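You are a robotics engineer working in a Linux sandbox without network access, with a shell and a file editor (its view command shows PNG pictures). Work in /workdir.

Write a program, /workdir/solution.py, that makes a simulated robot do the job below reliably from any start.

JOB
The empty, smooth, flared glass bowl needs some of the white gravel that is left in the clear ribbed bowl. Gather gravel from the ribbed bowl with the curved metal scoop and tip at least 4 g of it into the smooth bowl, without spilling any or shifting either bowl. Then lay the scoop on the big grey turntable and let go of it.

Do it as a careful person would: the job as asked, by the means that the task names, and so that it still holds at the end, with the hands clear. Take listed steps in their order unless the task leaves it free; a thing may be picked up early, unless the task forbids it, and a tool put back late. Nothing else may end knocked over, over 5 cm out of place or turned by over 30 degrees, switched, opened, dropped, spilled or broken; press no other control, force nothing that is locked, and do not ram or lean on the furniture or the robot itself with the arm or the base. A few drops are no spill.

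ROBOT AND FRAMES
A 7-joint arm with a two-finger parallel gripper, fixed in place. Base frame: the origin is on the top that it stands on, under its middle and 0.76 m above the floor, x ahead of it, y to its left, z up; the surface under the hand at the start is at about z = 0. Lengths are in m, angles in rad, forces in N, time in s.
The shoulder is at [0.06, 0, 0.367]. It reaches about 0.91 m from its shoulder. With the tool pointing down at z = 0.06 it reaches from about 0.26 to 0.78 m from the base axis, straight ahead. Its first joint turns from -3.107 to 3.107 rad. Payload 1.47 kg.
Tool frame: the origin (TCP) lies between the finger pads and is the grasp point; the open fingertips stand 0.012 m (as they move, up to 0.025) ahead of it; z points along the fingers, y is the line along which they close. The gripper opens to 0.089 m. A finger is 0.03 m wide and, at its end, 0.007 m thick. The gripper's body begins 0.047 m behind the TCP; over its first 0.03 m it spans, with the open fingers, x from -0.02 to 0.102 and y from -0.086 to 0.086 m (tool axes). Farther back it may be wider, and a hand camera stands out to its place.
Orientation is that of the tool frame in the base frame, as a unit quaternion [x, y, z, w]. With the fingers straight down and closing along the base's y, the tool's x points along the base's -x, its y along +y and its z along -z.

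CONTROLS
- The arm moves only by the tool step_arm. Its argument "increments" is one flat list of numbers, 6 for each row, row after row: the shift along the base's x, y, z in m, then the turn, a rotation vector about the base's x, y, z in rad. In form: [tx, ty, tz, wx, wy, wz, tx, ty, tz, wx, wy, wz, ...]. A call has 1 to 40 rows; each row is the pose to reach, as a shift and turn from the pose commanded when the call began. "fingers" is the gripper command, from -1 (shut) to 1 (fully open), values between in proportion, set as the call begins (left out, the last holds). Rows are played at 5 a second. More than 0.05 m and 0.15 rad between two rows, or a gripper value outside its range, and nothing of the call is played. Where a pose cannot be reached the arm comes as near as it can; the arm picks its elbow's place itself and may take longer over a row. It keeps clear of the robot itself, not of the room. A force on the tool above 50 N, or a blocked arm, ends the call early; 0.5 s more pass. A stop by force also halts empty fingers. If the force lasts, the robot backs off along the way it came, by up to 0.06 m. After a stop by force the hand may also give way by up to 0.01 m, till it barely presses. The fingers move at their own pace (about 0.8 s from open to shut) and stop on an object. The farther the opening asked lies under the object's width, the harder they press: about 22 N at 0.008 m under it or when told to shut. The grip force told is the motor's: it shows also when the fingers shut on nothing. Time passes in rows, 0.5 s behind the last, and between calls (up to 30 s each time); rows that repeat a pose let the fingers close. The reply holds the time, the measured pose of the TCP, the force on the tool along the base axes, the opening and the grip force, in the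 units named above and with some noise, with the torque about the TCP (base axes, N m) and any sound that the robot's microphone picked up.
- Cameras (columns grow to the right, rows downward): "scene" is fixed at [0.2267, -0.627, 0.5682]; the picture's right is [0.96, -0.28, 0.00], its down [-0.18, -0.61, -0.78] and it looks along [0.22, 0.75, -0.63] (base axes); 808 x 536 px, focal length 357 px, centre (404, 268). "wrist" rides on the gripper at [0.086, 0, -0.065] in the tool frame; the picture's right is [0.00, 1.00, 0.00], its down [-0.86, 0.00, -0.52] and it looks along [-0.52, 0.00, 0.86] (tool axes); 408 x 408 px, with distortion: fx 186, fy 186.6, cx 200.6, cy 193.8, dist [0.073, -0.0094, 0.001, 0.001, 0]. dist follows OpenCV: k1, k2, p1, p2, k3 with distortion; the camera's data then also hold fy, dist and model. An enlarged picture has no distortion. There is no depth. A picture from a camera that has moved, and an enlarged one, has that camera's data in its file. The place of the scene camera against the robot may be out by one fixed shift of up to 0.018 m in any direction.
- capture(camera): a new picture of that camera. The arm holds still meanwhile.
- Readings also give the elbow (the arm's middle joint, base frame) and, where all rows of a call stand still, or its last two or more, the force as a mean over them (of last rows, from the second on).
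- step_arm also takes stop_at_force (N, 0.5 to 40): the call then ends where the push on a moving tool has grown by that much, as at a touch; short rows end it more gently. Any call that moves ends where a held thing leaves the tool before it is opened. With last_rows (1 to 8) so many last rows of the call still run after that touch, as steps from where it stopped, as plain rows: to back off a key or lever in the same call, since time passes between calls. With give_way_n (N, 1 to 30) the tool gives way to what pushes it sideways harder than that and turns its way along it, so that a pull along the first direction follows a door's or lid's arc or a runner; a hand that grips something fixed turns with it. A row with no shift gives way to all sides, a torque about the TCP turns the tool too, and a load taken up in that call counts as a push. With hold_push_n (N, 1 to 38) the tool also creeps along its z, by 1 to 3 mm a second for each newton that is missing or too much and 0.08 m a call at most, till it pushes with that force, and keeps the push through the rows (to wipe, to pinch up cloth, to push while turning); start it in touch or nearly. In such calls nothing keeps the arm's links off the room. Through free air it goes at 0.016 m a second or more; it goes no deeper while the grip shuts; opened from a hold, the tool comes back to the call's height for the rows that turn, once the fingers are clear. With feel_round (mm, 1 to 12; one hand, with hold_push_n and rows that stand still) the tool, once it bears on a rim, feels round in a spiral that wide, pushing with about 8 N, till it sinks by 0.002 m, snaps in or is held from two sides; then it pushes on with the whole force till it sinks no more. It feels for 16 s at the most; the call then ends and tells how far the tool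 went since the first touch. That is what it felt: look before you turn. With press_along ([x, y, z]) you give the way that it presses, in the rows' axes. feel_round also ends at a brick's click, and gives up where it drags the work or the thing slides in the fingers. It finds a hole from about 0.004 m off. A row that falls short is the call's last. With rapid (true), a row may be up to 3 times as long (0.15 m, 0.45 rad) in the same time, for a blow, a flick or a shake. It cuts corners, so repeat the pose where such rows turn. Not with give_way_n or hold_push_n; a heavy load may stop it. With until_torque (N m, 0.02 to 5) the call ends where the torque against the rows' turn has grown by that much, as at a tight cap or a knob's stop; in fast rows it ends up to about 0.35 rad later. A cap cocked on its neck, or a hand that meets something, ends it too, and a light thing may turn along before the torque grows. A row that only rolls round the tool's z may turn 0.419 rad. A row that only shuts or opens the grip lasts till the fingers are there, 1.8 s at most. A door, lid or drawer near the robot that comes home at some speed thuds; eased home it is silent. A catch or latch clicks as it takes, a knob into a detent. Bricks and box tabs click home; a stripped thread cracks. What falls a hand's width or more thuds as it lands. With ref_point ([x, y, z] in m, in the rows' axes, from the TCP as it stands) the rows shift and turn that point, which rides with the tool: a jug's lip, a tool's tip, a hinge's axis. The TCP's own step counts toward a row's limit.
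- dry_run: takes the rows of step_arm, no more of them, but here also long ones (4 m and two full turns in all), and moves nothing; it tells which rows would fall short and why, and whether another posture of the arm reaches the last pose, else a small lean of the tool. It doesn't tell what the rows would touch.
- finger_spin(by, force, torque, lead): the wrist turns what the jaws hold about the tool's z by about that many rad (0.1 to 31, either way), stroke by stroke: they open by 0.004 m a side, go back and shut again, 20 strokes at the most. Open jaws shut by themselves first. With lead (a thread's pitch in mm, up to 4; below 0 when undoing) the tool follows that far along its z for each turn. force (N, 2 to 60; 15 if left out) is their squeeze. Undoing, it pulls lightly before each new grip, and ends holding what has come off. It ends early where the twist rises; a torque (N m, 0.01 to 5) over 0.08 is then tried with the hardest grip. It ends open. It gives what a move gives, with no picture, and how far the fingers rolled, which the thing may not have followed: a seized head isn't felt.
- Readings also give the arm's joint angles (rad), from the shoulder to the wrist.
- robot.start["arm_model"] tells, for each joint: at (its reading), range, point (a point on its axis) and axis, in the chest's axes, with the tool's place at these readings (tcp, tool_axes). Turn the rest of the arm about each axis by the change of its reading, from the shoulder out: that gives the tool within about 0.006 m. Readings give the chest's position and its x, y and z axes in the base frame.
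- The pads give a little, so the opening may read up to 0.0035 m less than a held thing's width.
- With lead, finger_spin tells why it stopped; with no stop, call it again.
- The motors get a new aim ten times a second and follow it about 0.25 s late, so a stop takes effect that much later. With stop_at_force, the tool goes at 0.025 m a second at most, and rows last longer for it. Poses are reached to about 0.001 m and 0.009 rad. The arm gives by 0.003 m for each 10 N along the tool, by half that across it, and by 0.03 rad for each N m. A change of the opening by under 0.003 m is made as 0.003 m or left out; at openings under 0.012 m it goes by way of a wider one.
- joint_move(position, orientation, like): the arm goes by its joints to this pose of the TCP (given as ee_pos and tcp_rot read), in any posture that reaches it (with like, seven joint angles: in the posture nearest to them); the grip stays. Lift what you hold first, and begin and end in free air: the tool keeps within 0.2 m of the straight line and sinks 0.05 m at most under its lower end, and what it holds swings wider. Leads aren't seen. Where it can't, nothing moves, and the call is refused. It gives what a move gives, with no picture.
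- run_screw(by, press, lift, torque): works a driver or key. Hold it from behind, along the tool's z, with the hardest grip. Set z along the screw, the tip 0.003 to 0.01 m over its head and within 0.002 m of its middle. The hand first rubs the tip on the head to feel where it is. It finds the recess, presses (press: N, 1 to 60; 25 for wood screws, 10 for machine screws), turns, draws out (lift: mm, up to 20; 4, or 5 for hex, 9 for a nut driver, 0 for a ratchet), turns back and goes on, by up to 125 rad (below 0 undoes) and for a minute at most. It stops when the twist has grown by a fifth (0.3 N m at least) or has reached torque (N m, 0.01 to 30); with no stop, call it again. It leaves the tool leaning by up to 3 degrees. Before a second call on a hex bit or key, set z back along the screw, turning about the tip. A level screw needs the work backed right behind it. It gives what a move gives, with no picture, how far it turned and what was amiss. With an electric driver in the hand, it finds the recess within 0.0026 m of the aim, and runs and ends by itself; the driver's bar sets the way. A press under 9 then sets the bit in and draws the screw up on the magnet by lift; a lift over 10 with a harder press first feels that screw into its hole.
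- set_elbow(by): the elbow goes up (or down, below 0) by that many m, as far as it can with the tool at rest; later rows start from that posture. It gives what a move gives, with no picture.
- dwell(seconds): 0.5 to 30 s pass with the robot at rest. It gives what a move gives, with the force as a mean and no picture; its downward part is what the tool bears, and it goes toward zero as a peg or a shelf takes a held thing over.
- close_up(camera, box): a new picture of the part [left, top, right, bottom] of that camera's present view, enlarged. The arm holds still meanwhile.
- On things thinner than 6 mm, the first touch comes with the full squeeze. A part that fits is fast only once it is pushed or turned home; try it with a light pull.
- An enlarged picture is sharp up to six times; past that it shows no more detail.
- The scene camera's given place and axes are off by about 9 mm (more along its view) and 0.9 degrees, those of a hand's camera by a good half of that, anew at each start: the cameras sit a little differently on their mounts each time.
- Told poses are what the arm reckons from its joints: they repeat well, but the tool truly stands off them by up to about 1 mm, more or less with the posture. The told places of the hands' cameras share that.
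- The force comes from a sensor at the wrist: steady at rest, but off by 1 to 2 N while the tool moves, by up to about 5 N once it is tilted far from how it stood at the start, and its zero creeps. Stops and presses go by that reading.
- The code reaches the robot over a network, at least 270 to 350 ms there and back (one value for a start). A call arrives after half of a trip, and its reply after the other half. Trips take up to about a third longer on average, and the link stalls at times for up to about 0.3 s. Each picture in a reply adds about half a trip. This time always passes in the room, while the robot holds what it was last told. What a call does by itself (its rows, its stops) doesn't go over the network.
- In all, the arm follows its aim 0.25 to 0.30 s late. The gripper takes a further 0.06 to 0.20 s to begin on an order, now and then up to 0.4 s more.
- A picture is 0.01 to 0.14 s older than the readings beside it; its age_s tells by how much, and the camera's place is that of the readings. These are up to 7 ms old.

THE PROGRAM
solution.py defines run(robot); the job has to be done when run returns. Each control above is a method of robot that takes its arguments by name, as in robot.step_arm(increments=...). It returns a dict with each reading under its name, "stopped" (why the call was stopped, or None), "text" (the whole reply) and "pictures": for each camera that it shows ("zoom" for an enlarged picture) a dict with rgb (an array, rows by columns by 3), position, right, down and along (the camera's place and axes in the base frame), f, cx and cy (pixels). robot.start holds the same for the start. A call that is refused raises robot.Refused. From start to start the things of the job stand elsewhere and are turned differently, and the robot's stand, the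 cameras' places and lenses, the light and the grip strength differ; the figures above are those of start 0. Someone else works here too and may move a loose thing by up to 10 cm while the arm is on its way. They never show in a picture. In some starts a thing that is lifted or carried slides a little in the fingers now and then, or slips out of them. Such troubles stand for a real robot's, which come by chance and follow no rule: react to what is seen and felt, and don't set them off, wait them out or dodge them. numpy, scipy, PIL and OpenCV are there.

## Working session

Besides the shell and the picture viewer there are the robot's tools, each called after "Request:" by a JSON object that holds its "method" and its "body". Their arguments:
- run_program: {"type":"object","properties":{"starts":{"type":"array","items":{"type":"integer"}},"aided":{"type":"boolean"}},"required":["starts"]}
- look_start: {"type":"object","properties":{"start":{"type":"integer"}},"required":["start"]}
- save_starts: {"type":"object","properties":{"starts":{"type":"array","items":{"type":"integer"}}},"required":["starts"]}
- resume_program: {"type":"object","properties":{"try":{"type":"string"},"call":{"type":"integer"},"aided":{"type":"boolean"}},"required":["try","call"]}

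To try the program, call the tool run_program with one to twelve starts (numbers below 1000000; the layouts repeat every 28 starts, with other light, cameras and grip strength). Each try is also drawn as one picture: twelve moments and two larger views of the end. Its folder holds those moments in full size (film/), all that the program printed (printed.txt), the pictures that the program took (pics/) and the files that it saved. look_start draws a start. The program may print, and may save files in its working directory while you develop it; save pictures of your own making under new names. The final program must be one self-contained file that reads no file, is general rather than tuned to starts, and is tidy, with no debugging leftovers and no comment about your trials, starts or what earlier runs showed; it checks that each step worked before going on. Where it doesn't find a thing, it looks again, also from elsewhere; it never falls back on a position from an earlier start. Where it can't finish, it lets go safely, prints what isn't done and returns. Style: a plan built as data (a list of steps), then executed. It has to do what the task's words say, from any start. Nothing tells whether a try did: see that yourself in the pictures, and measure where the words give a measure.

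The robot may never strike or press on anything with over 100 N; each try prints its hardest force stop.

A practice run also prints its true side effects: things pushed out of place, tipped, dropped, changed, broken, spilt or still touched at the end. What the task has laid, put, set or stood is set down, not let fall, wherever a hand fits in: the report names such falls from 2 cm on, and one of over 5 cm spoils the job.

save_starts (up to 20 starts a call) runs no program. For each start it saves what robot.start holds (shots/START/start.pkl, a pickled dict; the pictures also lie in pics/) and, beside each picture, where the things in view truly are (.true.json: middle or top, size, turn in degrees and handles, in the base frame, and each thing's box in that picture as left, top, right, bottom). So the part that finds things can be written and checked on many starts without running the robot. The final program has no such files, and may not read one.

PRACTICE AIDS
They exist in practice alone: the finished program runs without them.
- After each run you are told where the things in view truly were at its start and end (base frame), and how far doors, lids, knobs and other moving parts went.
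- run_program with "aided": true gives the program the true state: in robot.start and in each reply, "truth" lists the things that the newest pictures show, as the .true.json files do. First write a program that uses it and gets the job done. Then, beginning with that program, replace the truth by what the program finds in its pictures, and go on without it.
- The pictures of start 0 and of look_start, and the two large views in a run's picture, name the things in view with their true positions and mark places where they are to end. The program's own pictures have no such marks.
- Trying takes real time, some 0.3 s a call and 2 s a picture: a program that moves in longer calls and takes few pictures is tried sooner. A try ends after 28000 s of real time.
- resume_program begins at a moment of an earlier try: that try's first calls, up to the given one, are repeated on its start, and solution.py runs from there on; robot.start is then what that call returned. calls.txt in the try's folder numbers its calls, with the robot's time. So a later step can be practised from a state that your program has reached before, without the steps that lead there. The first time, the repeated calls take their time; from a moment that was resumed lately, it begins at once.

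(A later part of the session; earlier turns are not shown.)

View /workdir/pics/m0.png

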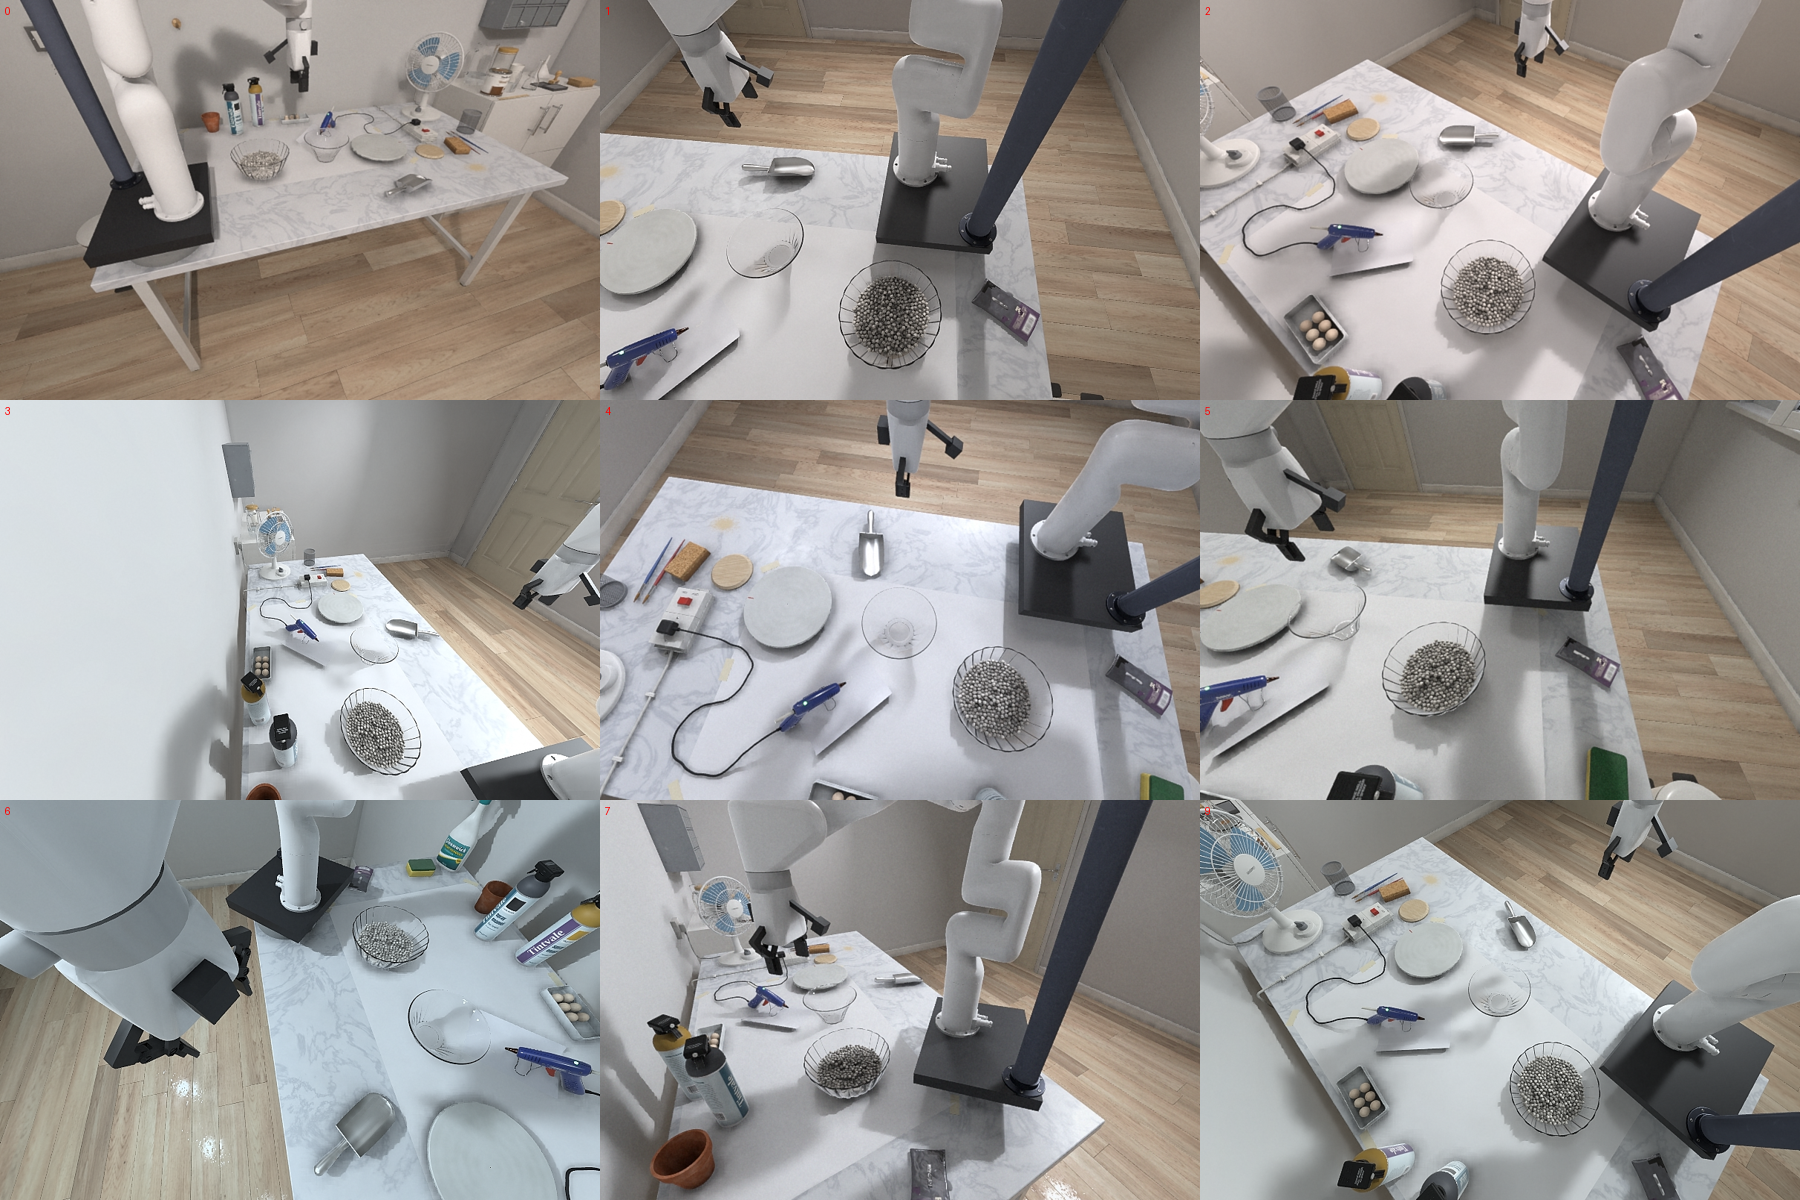

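View /workdir/pics/m1.png

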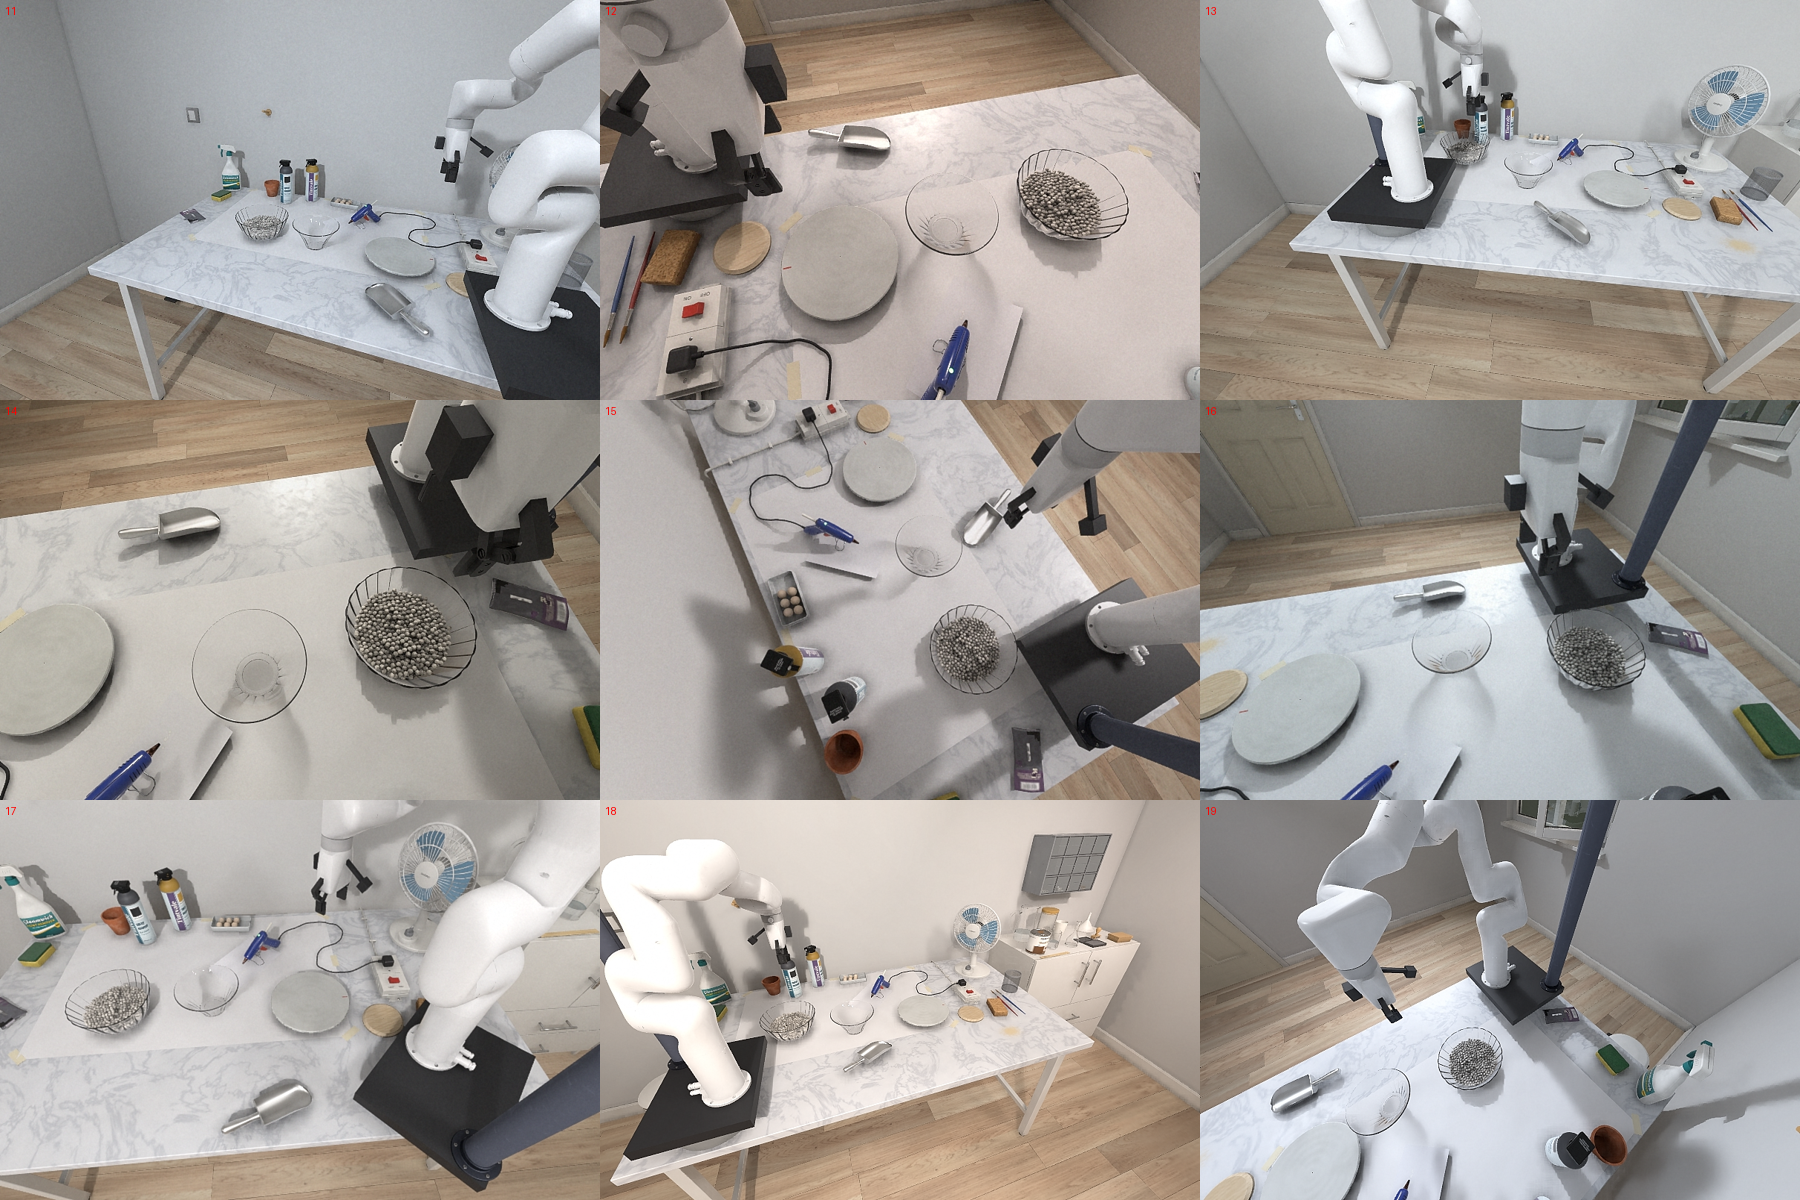

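View /workdir/pics/m2.png

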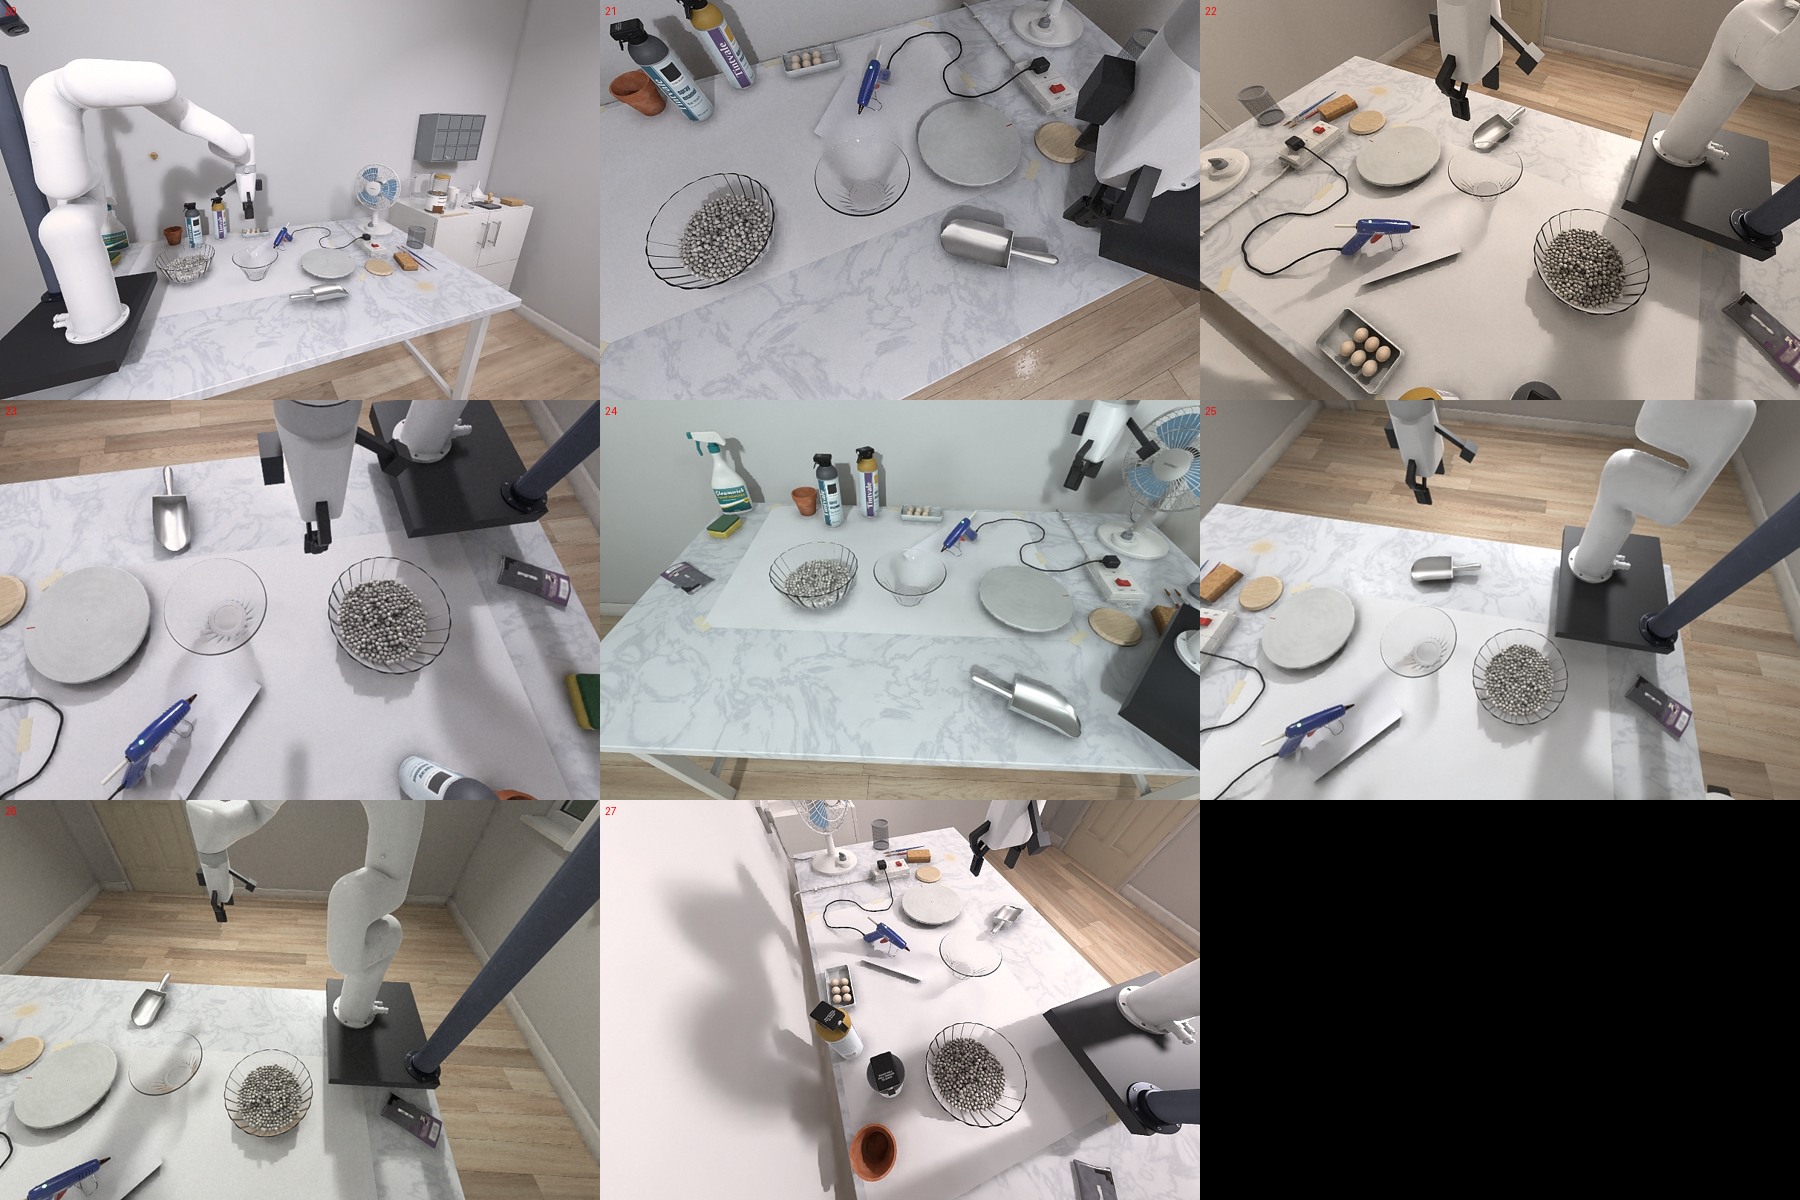

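```bash
mkdir -p /workdir/dev; cd /workdir; cat > dev/base.py <<'E'
import numpy as np, pickle
from scipy.spatial.transform import Rotation as Rot
CAM_IN_TOOL=np.array([0.086,0,-0.065])
def unit(v):
    v=np.asarray(v,float); return v/np.linalg.norm(v)
def toolR(az,lean):
    """tool z leans by `lean` toward azimuth az; tool +x (camera side) is on the az side"""
    h=np.array([np.cos(az),np.sin(az),0]); u=np.array([0,0,1.])
    z=np.sin(lean)*h-np.cos(lean)*u; x=np.cos(lean)*h+np.sin(lean)*u
    return np.c_[x,np.cross(z,x),z]
class A:
    def __init__(s,robot):
        s.r=robot; s.last=robot.start; s.log=[]
    @property
    def p(s): return np.array(s.last['ee_pos'])
    @property
    def R(s): return Rot.from_quat(s.last['tcp_rot']).as_matrix()
    def rows(s,poses,v=0.04,w=0.12):
        p0,R0=s.p,s.R; out=[]; pa,Ra=p0,R0
        for p,R in poses:
            rv=Rot.from_matrix(R@Ra.T).as_rotvec()
            n=max(1,int(np.ceil(max(np.linalg.norm(p-pa)/v,np.linalg.norm(rv)/w))))
            for i in range(1,n+1):
                out.append((pa+(p-pa)*i/n,Rot.from_rotvec(rv*i/n).as_matrix()@Ra))
            pa,Ra=p,R
        return out
    def go(s,poses,v=0.04,w=0.12,**kw):
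        rows=s.rows([(np.array(p,float),R) for p,R in poses],v,w)
        for k in range(0,len(rows),40):
            p0,R0=s.p,s.R
            inc=[float(x) for p,R in rows[k:k+40] for x in np.r_[p-p0,Rot.from_matrix(R@R0.T).as_rotvec()]]
            s.last=s.r.step_arm(increments=inc,**kw)
            if s.last['stopped']: print('STOPPED',s.last['stopped']); break
        return s.last
    def keep(s,tag,rep):
        s.log.append((tag,rep))
    def save(s):
        pickle.dump(s.log,open('log.pkl','wb'))
def thing(rep,name):
    for t in rep.get('truth',[]) if isinstance(rep.get('truth'),list) else rep['truth']['things']:
        if t['name']==name: return t
E
cat > dev/e1.py <<'E'
def run(robot):
    a=A(robot)
    print(type(robot.start['truth']), str(robot.start['truth'])[:300])
    sc=thing(robot.start,'metal scoop'); rb=thing(robot.start,'ribbed bowl'); fb=thing(robot.start,'flared bowl')
    r=robot.dry_run(increments=[0.5,0,0,0,0,0]); print(r)
    r=robot.dry_run(increments=[0.1,0,0,0,0,0, 0.1,0,0,0,0,2.5]); print(r)
    r=a.go([(a.p+[0,0,0.02],a.R)]); print({k:v for k,v in r.items() if k not in('pictures','truth')}, list(r['pictures']))
    def look(tag,target,az,lean,dist,zoom=None):
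        R=toolR(az,lean); al=R@np.array([-0.5168,0,0.8561])
        p=np.array(target)-dist*al-R@CAM_IN_TOOL
        r=a.go([(p,R)]); print(tag,p.round(3),r['ee_pos'],r['joint angles'],r['time_s'])
        a.keep(tag,robot.capture(camera='wrist'))
        if zoom:
            z=robot.close_up(camera='wrist',box=[200-zoom,194-zoom,200+zoom,194+zoom]); a.keep(tag+'_z',z)
            print({k:(v if k!='rgb' else v.shape) for k,v in z['pictures']['zoom'].items()})
    c=sc['centre']
    look('sc0',c,np.pi,0.0,0.30,90)
    look('sc1',c,np.pi*0.5,0.0,0.30,90)
    look('sc2',c,0.0,0.54,0.30,90)
    look('sc3',c,-1.0,0.54,0.30,90)
    look('fb0',fb['centre'],0.5,0.54,0.32,90)
    look('fb1',fb['centre'],0.5,0.0,0.32,90)
    look('rb0',rb['centre'],1.0,0.54,0.32,90)
    look('rb1',rb['centre'],1.0,0.0,0.32,90)
    for t in (sc,rb,fb):
        b=t['box']; z=robot.close_up(camera='scene',box=[b[0]-10,b[1]-10,b[2]+10,b[3]+10]); a.keep('scene_'+t['name'],z)
        print({k:(v if k!='rgb' else v.shape) for k,v in z['pictures']['zoom'].items()})
    a.save()
E
cat dev/base.py dev/e1.py > solution.py
```

```text
(no output)
```

Request:
{"method": "run_program", "body": {"starts": [25], "aided": true}}

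```text
start 25: the program crashed; ended at 31 s after 27 calls; force stops 0; side effects: none; picture: runs/003_start25/film.png
truly, at the start (base frame, m): metal scoop middle [0.475, 0.035, 0.021], turned -167.0 degrees; ribbed bowl middle [0.211, 0.325, 0.044], turned -40.0 degrees; flared bowl middle [0.46, 0.29, 0.047], turned 0.0 degrees; turntable top [0.792, 0.278, 0.027], turned 0.0 degrees
truly, at the end (base frame, m): metal scoop middle [0.475, 0.035, 0.021], turned -167.0 degrees; ribbed bowl middle [0.211, 0.325, 0.044], turned -40.0 degrees; flared bowl middle [0.46, 0.29, 0.047], turned 0.0 degrees; turntable top [0.792, 0.278, 0.027], turned 0.0 degrees; black spray paint can middle [0.22, 0.64, 0.114], turned 0.0 degrees; sheet of paper middle [0.59, 0.489, 0.003], its own corners [[0.468, 0.452, 0.016], [0.572, 0.361, 0.001], [0.715, 0.523, 0.001], [0.612, 0.613, 0.018]], 100% lying open
truly, parts that move: turntable plate turns from 0 (shut) to 360 (open) degrees: 0 at the start, 0 to 0 on the way, 0 at the end; wire stand turns from 0 (shut) to 60 (open) degrees: -0 at the start, -0 to -0 on the way, -0 at the end; loaded glue stick slides from 0 (shut) to 100 (open) mm: 30 at the start, 30 to 30 on the way, 30 at the end; glue gun trigger turns from 0 (shut) to 18 (open) degrees: -0 at the start, -0 to -0 on the way, -0 at the end
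4757, 0.0351, 0.321 ]), 'right': array([ 7.0e-04, -1.0e+00,  5.7e-03]), 'down': array([-1.0e+00, -7.0e-04,  3.6e-03]), 'along': array([-0.0036, -0.0057, -1.    ]), 'f': 428.3, 'cx': 205.4, 'cy': 203.7, 'age_s': 0.051, 'rgb': (408, 408, 3)}
sc3 [0.454 0.068 0.221] [0.454, 0.0677, 0.2217] [-0.6, -0.176, 0.976, 2.562, -0.648, 0.67, 1.89] 16.0
{'position': array([0.4757, 0.033 , 0.3217]), 'right': array([-0.8407, -0.5415, -0.0037]), 'down': array([-0.5415,  0.8407,  0.0019]), 'along': array([ 0.0021,  0.0036, -1.    ]), 'f': 428.3, 'cx': 205.4, 'cy': 203.7, 'age_s': 0.053, 'rgb': (408, 408, 3)}
fb0 [0.425 0.271 0.267] [0.4255, 0.2712, 0.2663] [0.372, -0.202, 0.264, 2.679, -0.202, 0.127, 0.337] 20.3
{'position': array([0.4613, 0.2907, 0.3665]), 'right': array([ 0.4785, -0.878 ,  0.0046]), 'down': array([-0.878 , -0.4785,  0.0031]), 'along': array([-4.0e-04, -5.6e-03, -1.0e+00]), 'f': 428.3, 'cx': 205.4, 'cy': 203.7, 'age_s': 0.045, 'rgb': (408, 408, 3)}
fb1 [0.53  0.328 0.256] [0.5299, 0.3284, 0.2565] [0.429, 0.419, 0.213, 1.703, -0.101, 1.035, 0.175] 23.2
{'position': array([0.6052, 0.3694, 0.3208]), 'right': array([ 0.4801, -0.8773,  0.0028]), 'down': array([-0.7503, -0.409 ,  0.5195]), 'along': array([-0.4545, -0.2515, -0.8545]), 'f': 428.3, 'cx': 205.4, 'cy': 203.7, 'age_s': 0.037, 'rgb': (408, 408, 3)}
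rb0 [0.19  0.292 0.264] [0.189, 0.2912, 0.2637] [0.942, -0.867, 0.447, 3.103, 0.48, 0.358, -0.075] 26.8
{'position': array([0.2112, 0.3254, 0.3643]), 'right': array([ 8.417e-01, -5.399e-01, -1.000e-04]), 'down': array([-0.5399, -0.8417,  0.0027]), 'along': array([-0.0015, -0.0022, -1.    ]), 'f': 428.3, 'cx': 205.4, 'cy': 203.7, 'age_s': 0.026, 'rgb': (408, 408, 3)}
rb1 [0.254 0.392 0.253] [0.2549, 0.3928, 0.2536] [0.546, -0.007, 0.562, 2.272, 0.007, 0.88, 0.108] 29.5
{'position': array([0.3013, 0.4644, 0.3183]), 'right': array([ 8.400e-01, -5.425e-01, -6.000e-04]), 'down': array([-0.4637, -0.7185,  0.5184]), 'along': array([-0.2817, -0.4351, -0.8552]), 'f': 428.3, 'cx': 205.4, 'cy': 203.7, 'age_s': 0.032, 'rgb': (408, 408, 3)}
Traceback (most recent call last):
  File "solution.py", line 67, in run
    b=t['box']; z=robot.close_up(camera='scene',box=[b[0]-10,b[1]-10,b[2]+10,b[3]+10]); a.keep('scene_'+t['name'],z)
      ~^^^^^^^
KeyError: 'box'
```

```bash
cd /workdir; ls -R runs/003_start25 | head -80; head -c 5000 runs/003_start25/printed.txt; cat runs/003_start25/calls.txt | cut -c1-200
```

```text
runs/003_start25:
calls.txt
film
film.png
pics
printed.txt
solution.py

runs/003_start25/film:
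00_0s.png
01_0s.png
02_8s.png
03_8s.png
04_13s.png
05_13s.png
06_20s.png
07_20s.png
08_27s.png
09_27s.png
10_31s.png
11_31s.png

runs/003_start25/pics:
000_scene.json
000_scene.png
000_wrist.json
000_wrist.png
005_wrist.json
005_wrist.png
006_zoom.json
006_zoom.png
009_wrist.json
009_wrist.png
010_zoom.json
010_zoom.png
012_wrist.json
012_wrist.png
013_zoom.json
013_zoom.png
016_wrist.json
016_wrist.png
017_zoom.json
017_zoom.png
020_wrist.json
020_wrist.png
021_zoom.json
021_zoom.png
023_wrist.json
023_wrist.png
024_zoom.json
024_zoom.png
027_wrist.json
027_wrist.png
028_zoom.json
028_zoom.png
030_wrist.json
030_wrist.png
031_zoom.json
031_zoom.png
<class 'list'> [{'name': 'metal scoop', 'centre': [0.475, 0.035, 0.021], 'size': [0.219, 0.075, 0.041], 'yaw': -167.0, 'tilt': 0, 'foot_top_z': [0.0, 0.041], 'handles': [[0.411, 0.019, 0.025]]}, {'name': 'ribbed bowl', 'centre': [0.211, 0.325, 0.044], 'size': [0.216, 0.216, 0.088], 'yaw': -40.0, 'tilt': 0, 'foot_t
{'stopped': None, 'text': 'would fall short: row 1 (row 1: joint 1 at its end (1 is at the shoulder); short by 0.209 m and 0.0 rad; no clear posture reaches the last pose from here)', 'would fall short': 'row 1 (row 1: joint 1 at its end (1 is at the shoulder); short by 0.209 m and 0.0 rad; no clear posture reaches the last pose from here)', 'truth': [{'name': 'metal scoop', 'centre': [0.475, 0.035, 0.021], 'size': [0.219, 0.075, 0.041], 'yaw': -167.0, 'tilt': 0, 'foot_top_z': [0.0, 0.041], 'handles': [[0.411, 0.019, 0.025]]}, {'name': 'ribbed bowl', 'centre': [0.211, 0.325, 0.044], 'size': [0.216, 0.216, 0.088], 'yaw': -40.0, 'tilt': 0, 'foot_top_z': [0.0, 0.088]}, {'name': 'flared bowl', 'centre': [0.46, 0.29, 0.047], 'size': [0.18, 0.18, 0.094], 'yaw': 0.0, 'tilt': 0, 'foot_top_z': [0.0, 0.094]}, {'name': 'turntable',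 'top': [0.792, 0.278, 0.027], 'size': [0.22, 0.22], 'yaw': 0.0}], 'pictures': {}}
{'stopped': None, 'text': 'would fall short: row 2 (row 2: joint 7 at its end (1 is at the shoulder); short by 0.001 m and 1.71 rad; another posture of the arm reaches the last pose)', 'would fall short': 'row 2 (row 2: joint 7 at its end (1 is at the shoulder); short by 0.001 m and 1.71 rad; another posture of the arm reaches the last pose)', 'truth': [{'name': 'metal scoop', 'centre': [0.475, 0.035, 0.021], 'size': [0.219, 0.075, 0.041], 'yaw': -167.0, 'tilt': 0, 'foot_top_z': [0.0, 0.041], 'handles': [[0.411, 0.019, 0.025]]}, {'name': 'ribbed bowl', 'centre': [0.211, 0.325, 0.044], 'size': [0.216, 0.216, 0.088], 'yaw': -40.0, 'tilt': 0, 'foot_top_z': [0.0, 0.088]}, {'name': 'flared bowl', 'centre': [0.46, 0.29, 0.047], 'size': [0.18, 0.18, 0.094], 'yaw': 0.0, 'tilt': 0, 'foot_top_z': [0.0, 0.094]}, {'name': 'turntable', 'top': [0.792, 0.278, 0.027], 'size': [0.22, 0.22], 'yaw': 0.0}], 'pictures': {}}
{'stopped': None, 'text': "time_s: 1.6\nee_pos: [0.462, 0.0174, 0.3379]\ntcp_rot: [-0.001, 1.0, 0.001, 0.0]\ncontact_force: [-0.3, -0.2, -0.1]\ntorque: [0.04, -0.04, 0.0]\nfinger_gap: 0.0888\nfinger_force: 0.0\njoint angles: [1.089, -0.41, -0.93, 2.239, -0.353, 1.178, -2.805]\nelbow: [0.0569, -0.097, 0.6481]\njoints allow a turn about the tool's z of: [6.109, -0.873]\nchest position: [-0.0001, -0.0001, 0.367]\nchest axes: [[1.0, 0.0, 0.0], [0.0, 1.0, 0.0], [0.0, 0.0, 1.0]]", 'time_s': 1.6, 'ee_pos': [0.462, 0.0174, 0.3379], 'tcp_rot': [-0.001, 1.0, 0.001, 0.0], 'contact_force': [-0.3, -0.2, -0.1], 'torque': [0.04, -0.04, 0.0], 'finger_gap': 0.0888, 'finger_force': 0.0, 'joint angles': [1.089, -0.41, -0.93, 2.239, -0.353, 1.178, -2.805], 'elbow': [0.0569, -0.097, 0.6481], "joints allow a turn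 about the tool's z of": [6.109, -0.873], 'chest position': [-0.0001, -0.0001, 0.367], 'chest axes': [[1.0, 0.0, 0.0], [0.0, 1.0, 0.0], [0.0, 0.0, 1.0]]} []
sc0 [0.406 0.035 0.213] [0.4058, 0.0347, 0.212] [1.047, -0.372, -0.967, 2.621, -0.435, 0.789, -2.712] 3.2
{'position': array([0.3192, 0.0345, 0.2771]), 'right': array([-1.2e-03,  1.0e+00,  6.0e-04]), 'down': array([8.564e-01, 7.000e-04, 5.163e-01]), 'along': array([ 0.5163,  0.001 , -0.8564]), 'f': 428.3, 'cx': 205.4, 'cy': 203.7, 'age_s': 0.035, 'rgb': (408, 408, 3)}
sc1 [0.475 0.104 0.213] [0.4758, 0.1044, 0.2128] [1.042, 0.054, -0.798, 2.354, 0.056, 0.754, -1.363] 7.8
{'position': array([0.4757, 0.1902, 0.2779]), 'right': array([ 1.    , -0.0018, -0.0035]), 'down': array([ 3.000e-04, -8.553e-01,  5.182e-01]), 'along': array([-0.0039, -0.5182, -0.8553]), 'f': 428.3, 'cx': 205.4, 'cy': 203.7, 'age_s': 0.048, 'rgb': (408, 408, 3)}
sc2 [0.436 0.035 0.221] [0.4347, 0.0351, 0.2209] [-0.058, -0.312, 0.014, 2.943, -0.665, -0.038, 0.627] 12.4
{'position': array([0.4757, 0.0351, 0.321 ]), 'right': array([ 7.0e-04, -1.0e+00,  5.7e-03]), 'down': array([-1.0e+00, -7.0e-04,  3.6e-03]), 'along': array([-0.0036, -0.0057, -1.    ]), 'f': 428.3, 'cx': 205.4, 'cy': 203.7, 'age_s': 0.051, 'rgb': (408, 408, 3)}
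sc3 [0.454 0.068 0.221] [0.454, 0.0677, 0.2217] [-0.6, -0.176, 0.976, 2.562, -0.648, 0.67, 1.89] 16.0
{'position': array([0.4757, 0.033 , 0.3217]), 'right': array([-0.8407, -0.5415, -0.0037]), 'down': array([-0.5415,  0.8407,  0.0019]), 'along': array([ 0.0021,  0.0036, -1.    ]), 'f': 428.3, 'cx': 205.4, 'cy': 203.7, 'age_s': 0.053, 'rgb': (408, 408, 3)}
fb0 [0.425 0.271 0.267] [0.4255, 0.2712, 0.2663] [0.372, -0.202, 0.264, 2.679, -0.202, 0.127, 0.337] 20.3
{'position': array([0.4613, 0.2907, 0.3665]), 'right': array([ 0.4785, -0.878 ,  0.0046]), 'down': array([-0.878 , -0.4785,  0.0031]), 'along': array([-4.0e-04, -5.6e-03, -1.0e+00]), 'f': 428.3, 'cx': 205.4, 'cy': 203.7, 'age_s': 0.045, 'rgb': (408, 408, 3)}
fb1 [0.53  0.328 0.256] [0.5299, 0.3284, 0.2565] [0.429, 0.1 0.2 s dry_run
2 0.5 s dry_run
3 1.6 s step_arm
4 3.2 s step_arm
5 3.5 s capture
6 4.0 s close_up
7 7.8 s step_arm
8 8.2 s capture
9 8.6 s close_up
10 12.4 s step_arm
11 12.7 s capture
12 13.2 s close_up
13 16.0 s step_arm
14 16.3 s capture
15 16.8 s close_up
16 20.3 s step_arm
17 20.6 s capture
18 21.1 s close_up
19 23.2 s step_arm
20 23.6 s capture
21 24.0 s close_up
22 26.8 s step_arm
23 27.1 s capture
24 27.5 s close_up
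25 29.5 s step_arm
26 29.8 s capture
27 30.5 s close_up
```

```bash
cd /workdir; cat > dev/mont.py <<'E'
import sys,glob,os
from PIL import Image,ImageDraw
def mont(files,out,cols=4,w=408):
    ims=[Image.open(f).convert('RGB') for f in files]
    h=int(w*max(i.height/i.width for i in ims))
    M=Image.new('RGB',(cols*w,h*((len(ims)+cols-1)//cols)))
    for k,(f,i) in enumerate(zip(files,ims)):
        i=i.resize((w,int(w*i.height/i.width)),Image.LANCZOS); ImageDraw.Draw(i).text((3,3),os.path.basename(f)[:-4],fill='red')
        M.paste(i,(k%cols*w,k//cols*h))
    M.save(out)
if __name__=='__main__':
    mont(sys.argv[4:],sys.argv[1],int(sys.argv[2]),int(sys.argv[3]))
E
python3 dev/mont.py pics/a.png 4 408 $(ls runs/003_start25/pics/*.png | grep -v /000)
```

```text
(no output)
```

View /workdir/pics/a.png

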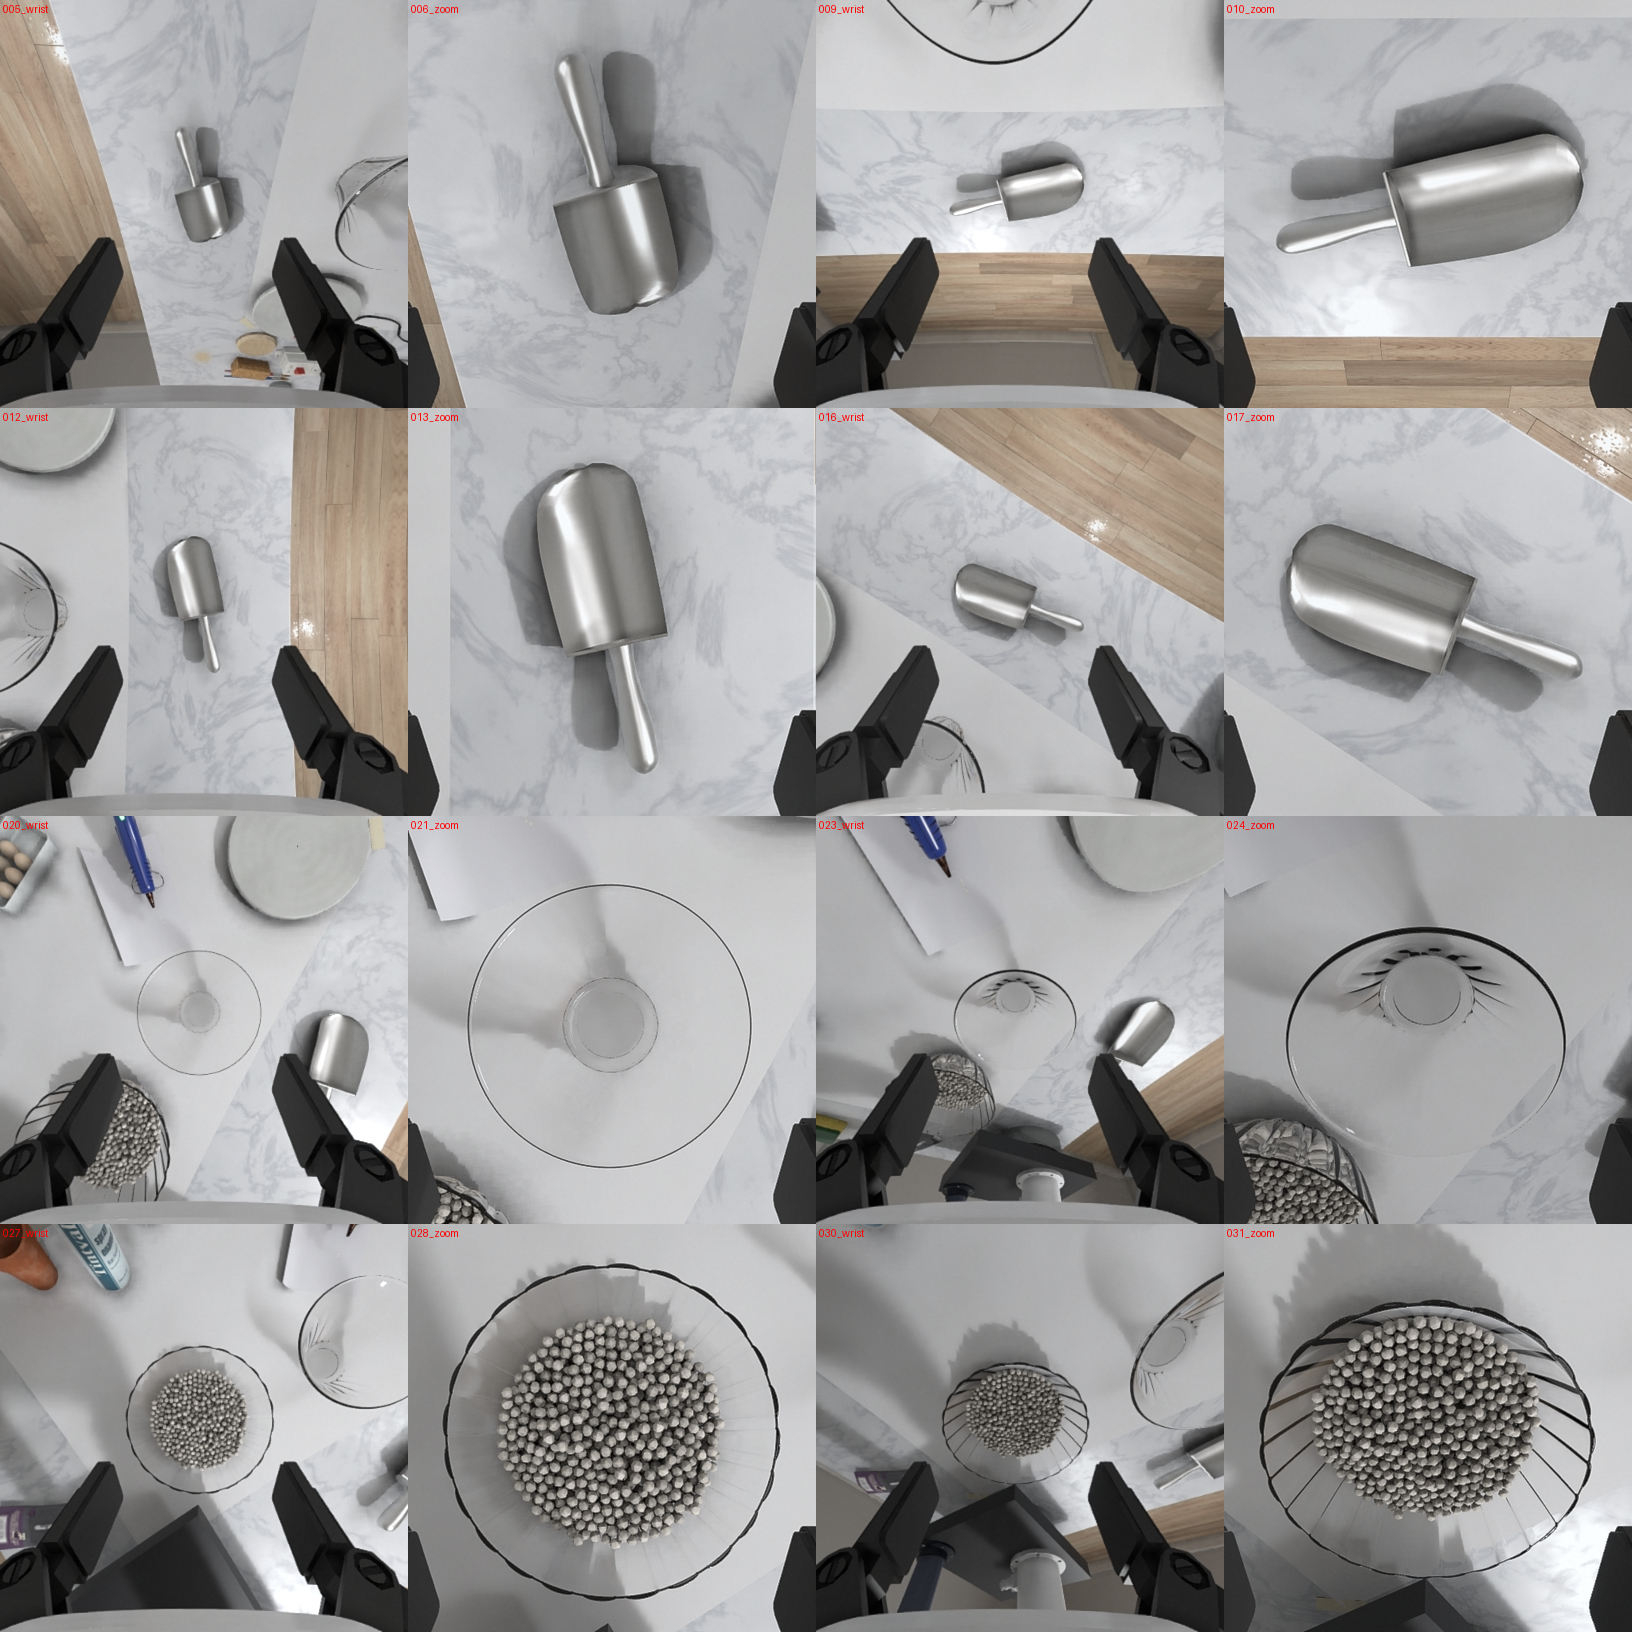

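```bash
cd /workdir; cat > dev/kin.py <<'E'
def skew(v): return np.array([[0,-v[2],v[1]],[v[2],0,-v[0]],[-v[1],v[0],0]])
class Kin:
    def __init__(s,start):
        m=start['arm_model']; C=np.array(start['chest axes']).T; c=np.array(start['chest position'])
        s.q0=np.array(m['at']); s.lim=np.array(m['range']); s.pt=np.array(m['point'])@C.T+c
        s.ax=np.array(m['axis'])@C.T; s.ax/=np.linalg.norm(s.ax,axis=1)[:,None]
        s.tcp=C@np.array(m['tcp'])+c; s.R0=Rot.from_matrix(C@np.array(m['tool_axes']).T).as_matrix()
        s.K=np.array([skew(a) for a in s.ax]); s.K2=s.K@s.K
    def fk(s,q):
        d=q-s.q0; E=np.eye(3)+np.sin(d)[:,None,None]*s.K+(1-np.cos(d))[:,None,None]*s.K2
        R=np.eye(3); t=np.zeros(3); P=np.empty((7,3)); W=np.empty((7,3))
        for i in range(7):
            P[i]=R@s.pt[i]+t; W[i]=R@s.ax[i]
            R=R@E[i]; t=P[i]-R@s.pt[i]
        return R@s.tcp+t,R@s.R0,P,W
    def ik(s,p,R,q,n=40):
        q=np.array(q,float)
        for _ in range(n):
            pc,Rc,P,W=s.fk(q); e=np.r_[p-pc,0.3*Rot.from_matrix(R@Rc.T).as_rotvec()]
            if np.linalg.norm(e)<2e-4: break
            J=np.r_[np.cross(W,pc-P).T,0.3*W.T]
            dq=J.T@np.linalg.solve(J@J.T+1e-4*np.eye(6),e); dq*=min(1,0.4/np.abs(dq).max())
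            q=np.clip(q+dq,s.lim[:,0]+.02,s.lim[:,1]-.02)
        return q,np.linalg.norm(e)
E
cat > dev/e2.py <<'E'
def run(robot):
    a=A(robot); K=Kin(robot.start)
    sc=thing(robot.start,'metal scoop'); rb=thing(robot.start,'ribbed bowl'); fb=thing(robot.start,'flared bowl')
    cam=robot.start['pictures']['scene']
    def px(p):
        d=np.array(p)-cam['position']; return np.array([d@cam['right'],d@cam['down']])/(d@cam['along'])*cam['f']+[cam['cx'],cam['cy']]
    def zoom(tag,p,h):
        u=px(p); z=robot.close_up(camera='scene',box=[int(u[0]-h),int(u[1]-h*.66),int(u[0]+h),int(u[1]+h*.66)]); a.keep(tag,z); print(tag,z['pictures']['zoom']['rgb'].shape)
    zoom('rb',rb['centre'],66); zoom('fb',fb['centre'],66); zoom('sc',sc['centre'],66)
    az=np.radians(sc['yaw'])+np.pi; lean=np.radians(30)
    R=toolR(az,lean); g=np.array(sc['handles'][0]); g[2]=0.032
    r=robot.joint_move(position=list(g-0.12*R[:,2]),orientation=list(Rot.from_matrix(R).as_quat()),like=[0,0,0,2,0,1,0]); a.last=r; print(r['text'])
    a.keep('pre',robot.capture(camera='wrist'))
    print(a.go([(g-0.03*R[:,2],R)],fingers=0.0)['text'])
    print(a.go([(g,R)],v=0.01)['text']); zoom('at',g,66)
    print(a.go([(g,R)],fingers=-1)['text']); zoom('shut',g,66)
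    a.keep('held',robot.capture(camera='wrist'))
    r=a.go([(g+[0,0,0.15],R)]); print(r['text']); print(r['truth'])
    r=robot.dwell(seconds=2); print(r['text'])
    a.keep('held2',robot.capture(camera='wrist'))
    P=cam['position']+0.36*cam['along']
    print(P)
    P=np.array([0.42,-0.30,0.45])
    v=unit(P-cam['position']); print(v)
    azs=np.arctan2(v[1],v[0])-np.pi/2
    R0=toolR(azs,lean); h=np.array([np.cos(azs),np.sin(azs),0]); el=np.arcsin(-v[2])
    Rs=Rot.from_rotvec(-h*el).as_matrix()@R0
    r=a.go([(g+[0,0,0.3],R),(P-0.06*h,Rs)]); print(r['text']); zoom('side',P,130); zoom('side2',P+0.07*h,66); zoom('side3',P-0.05*h,66); print(a.log[-1][1]['truth'])
    zoom('all',P+[-.06,0,.1],300)
    Rs=Rot.from_rotvec(h*(np.pi/2-el)).as_matrix()@R0
    r=a.go([(P-0.06*h,Rs)]); print(r['text']); zoom('top',P,130); print(a.log[-1][1]['truth']); zoom('all',P+[-.06,0,.1],300)
    a.save()
E
cat dev/base.py dev/kin.py dev/e2.py > solution.py
```

```text
(no output)
```

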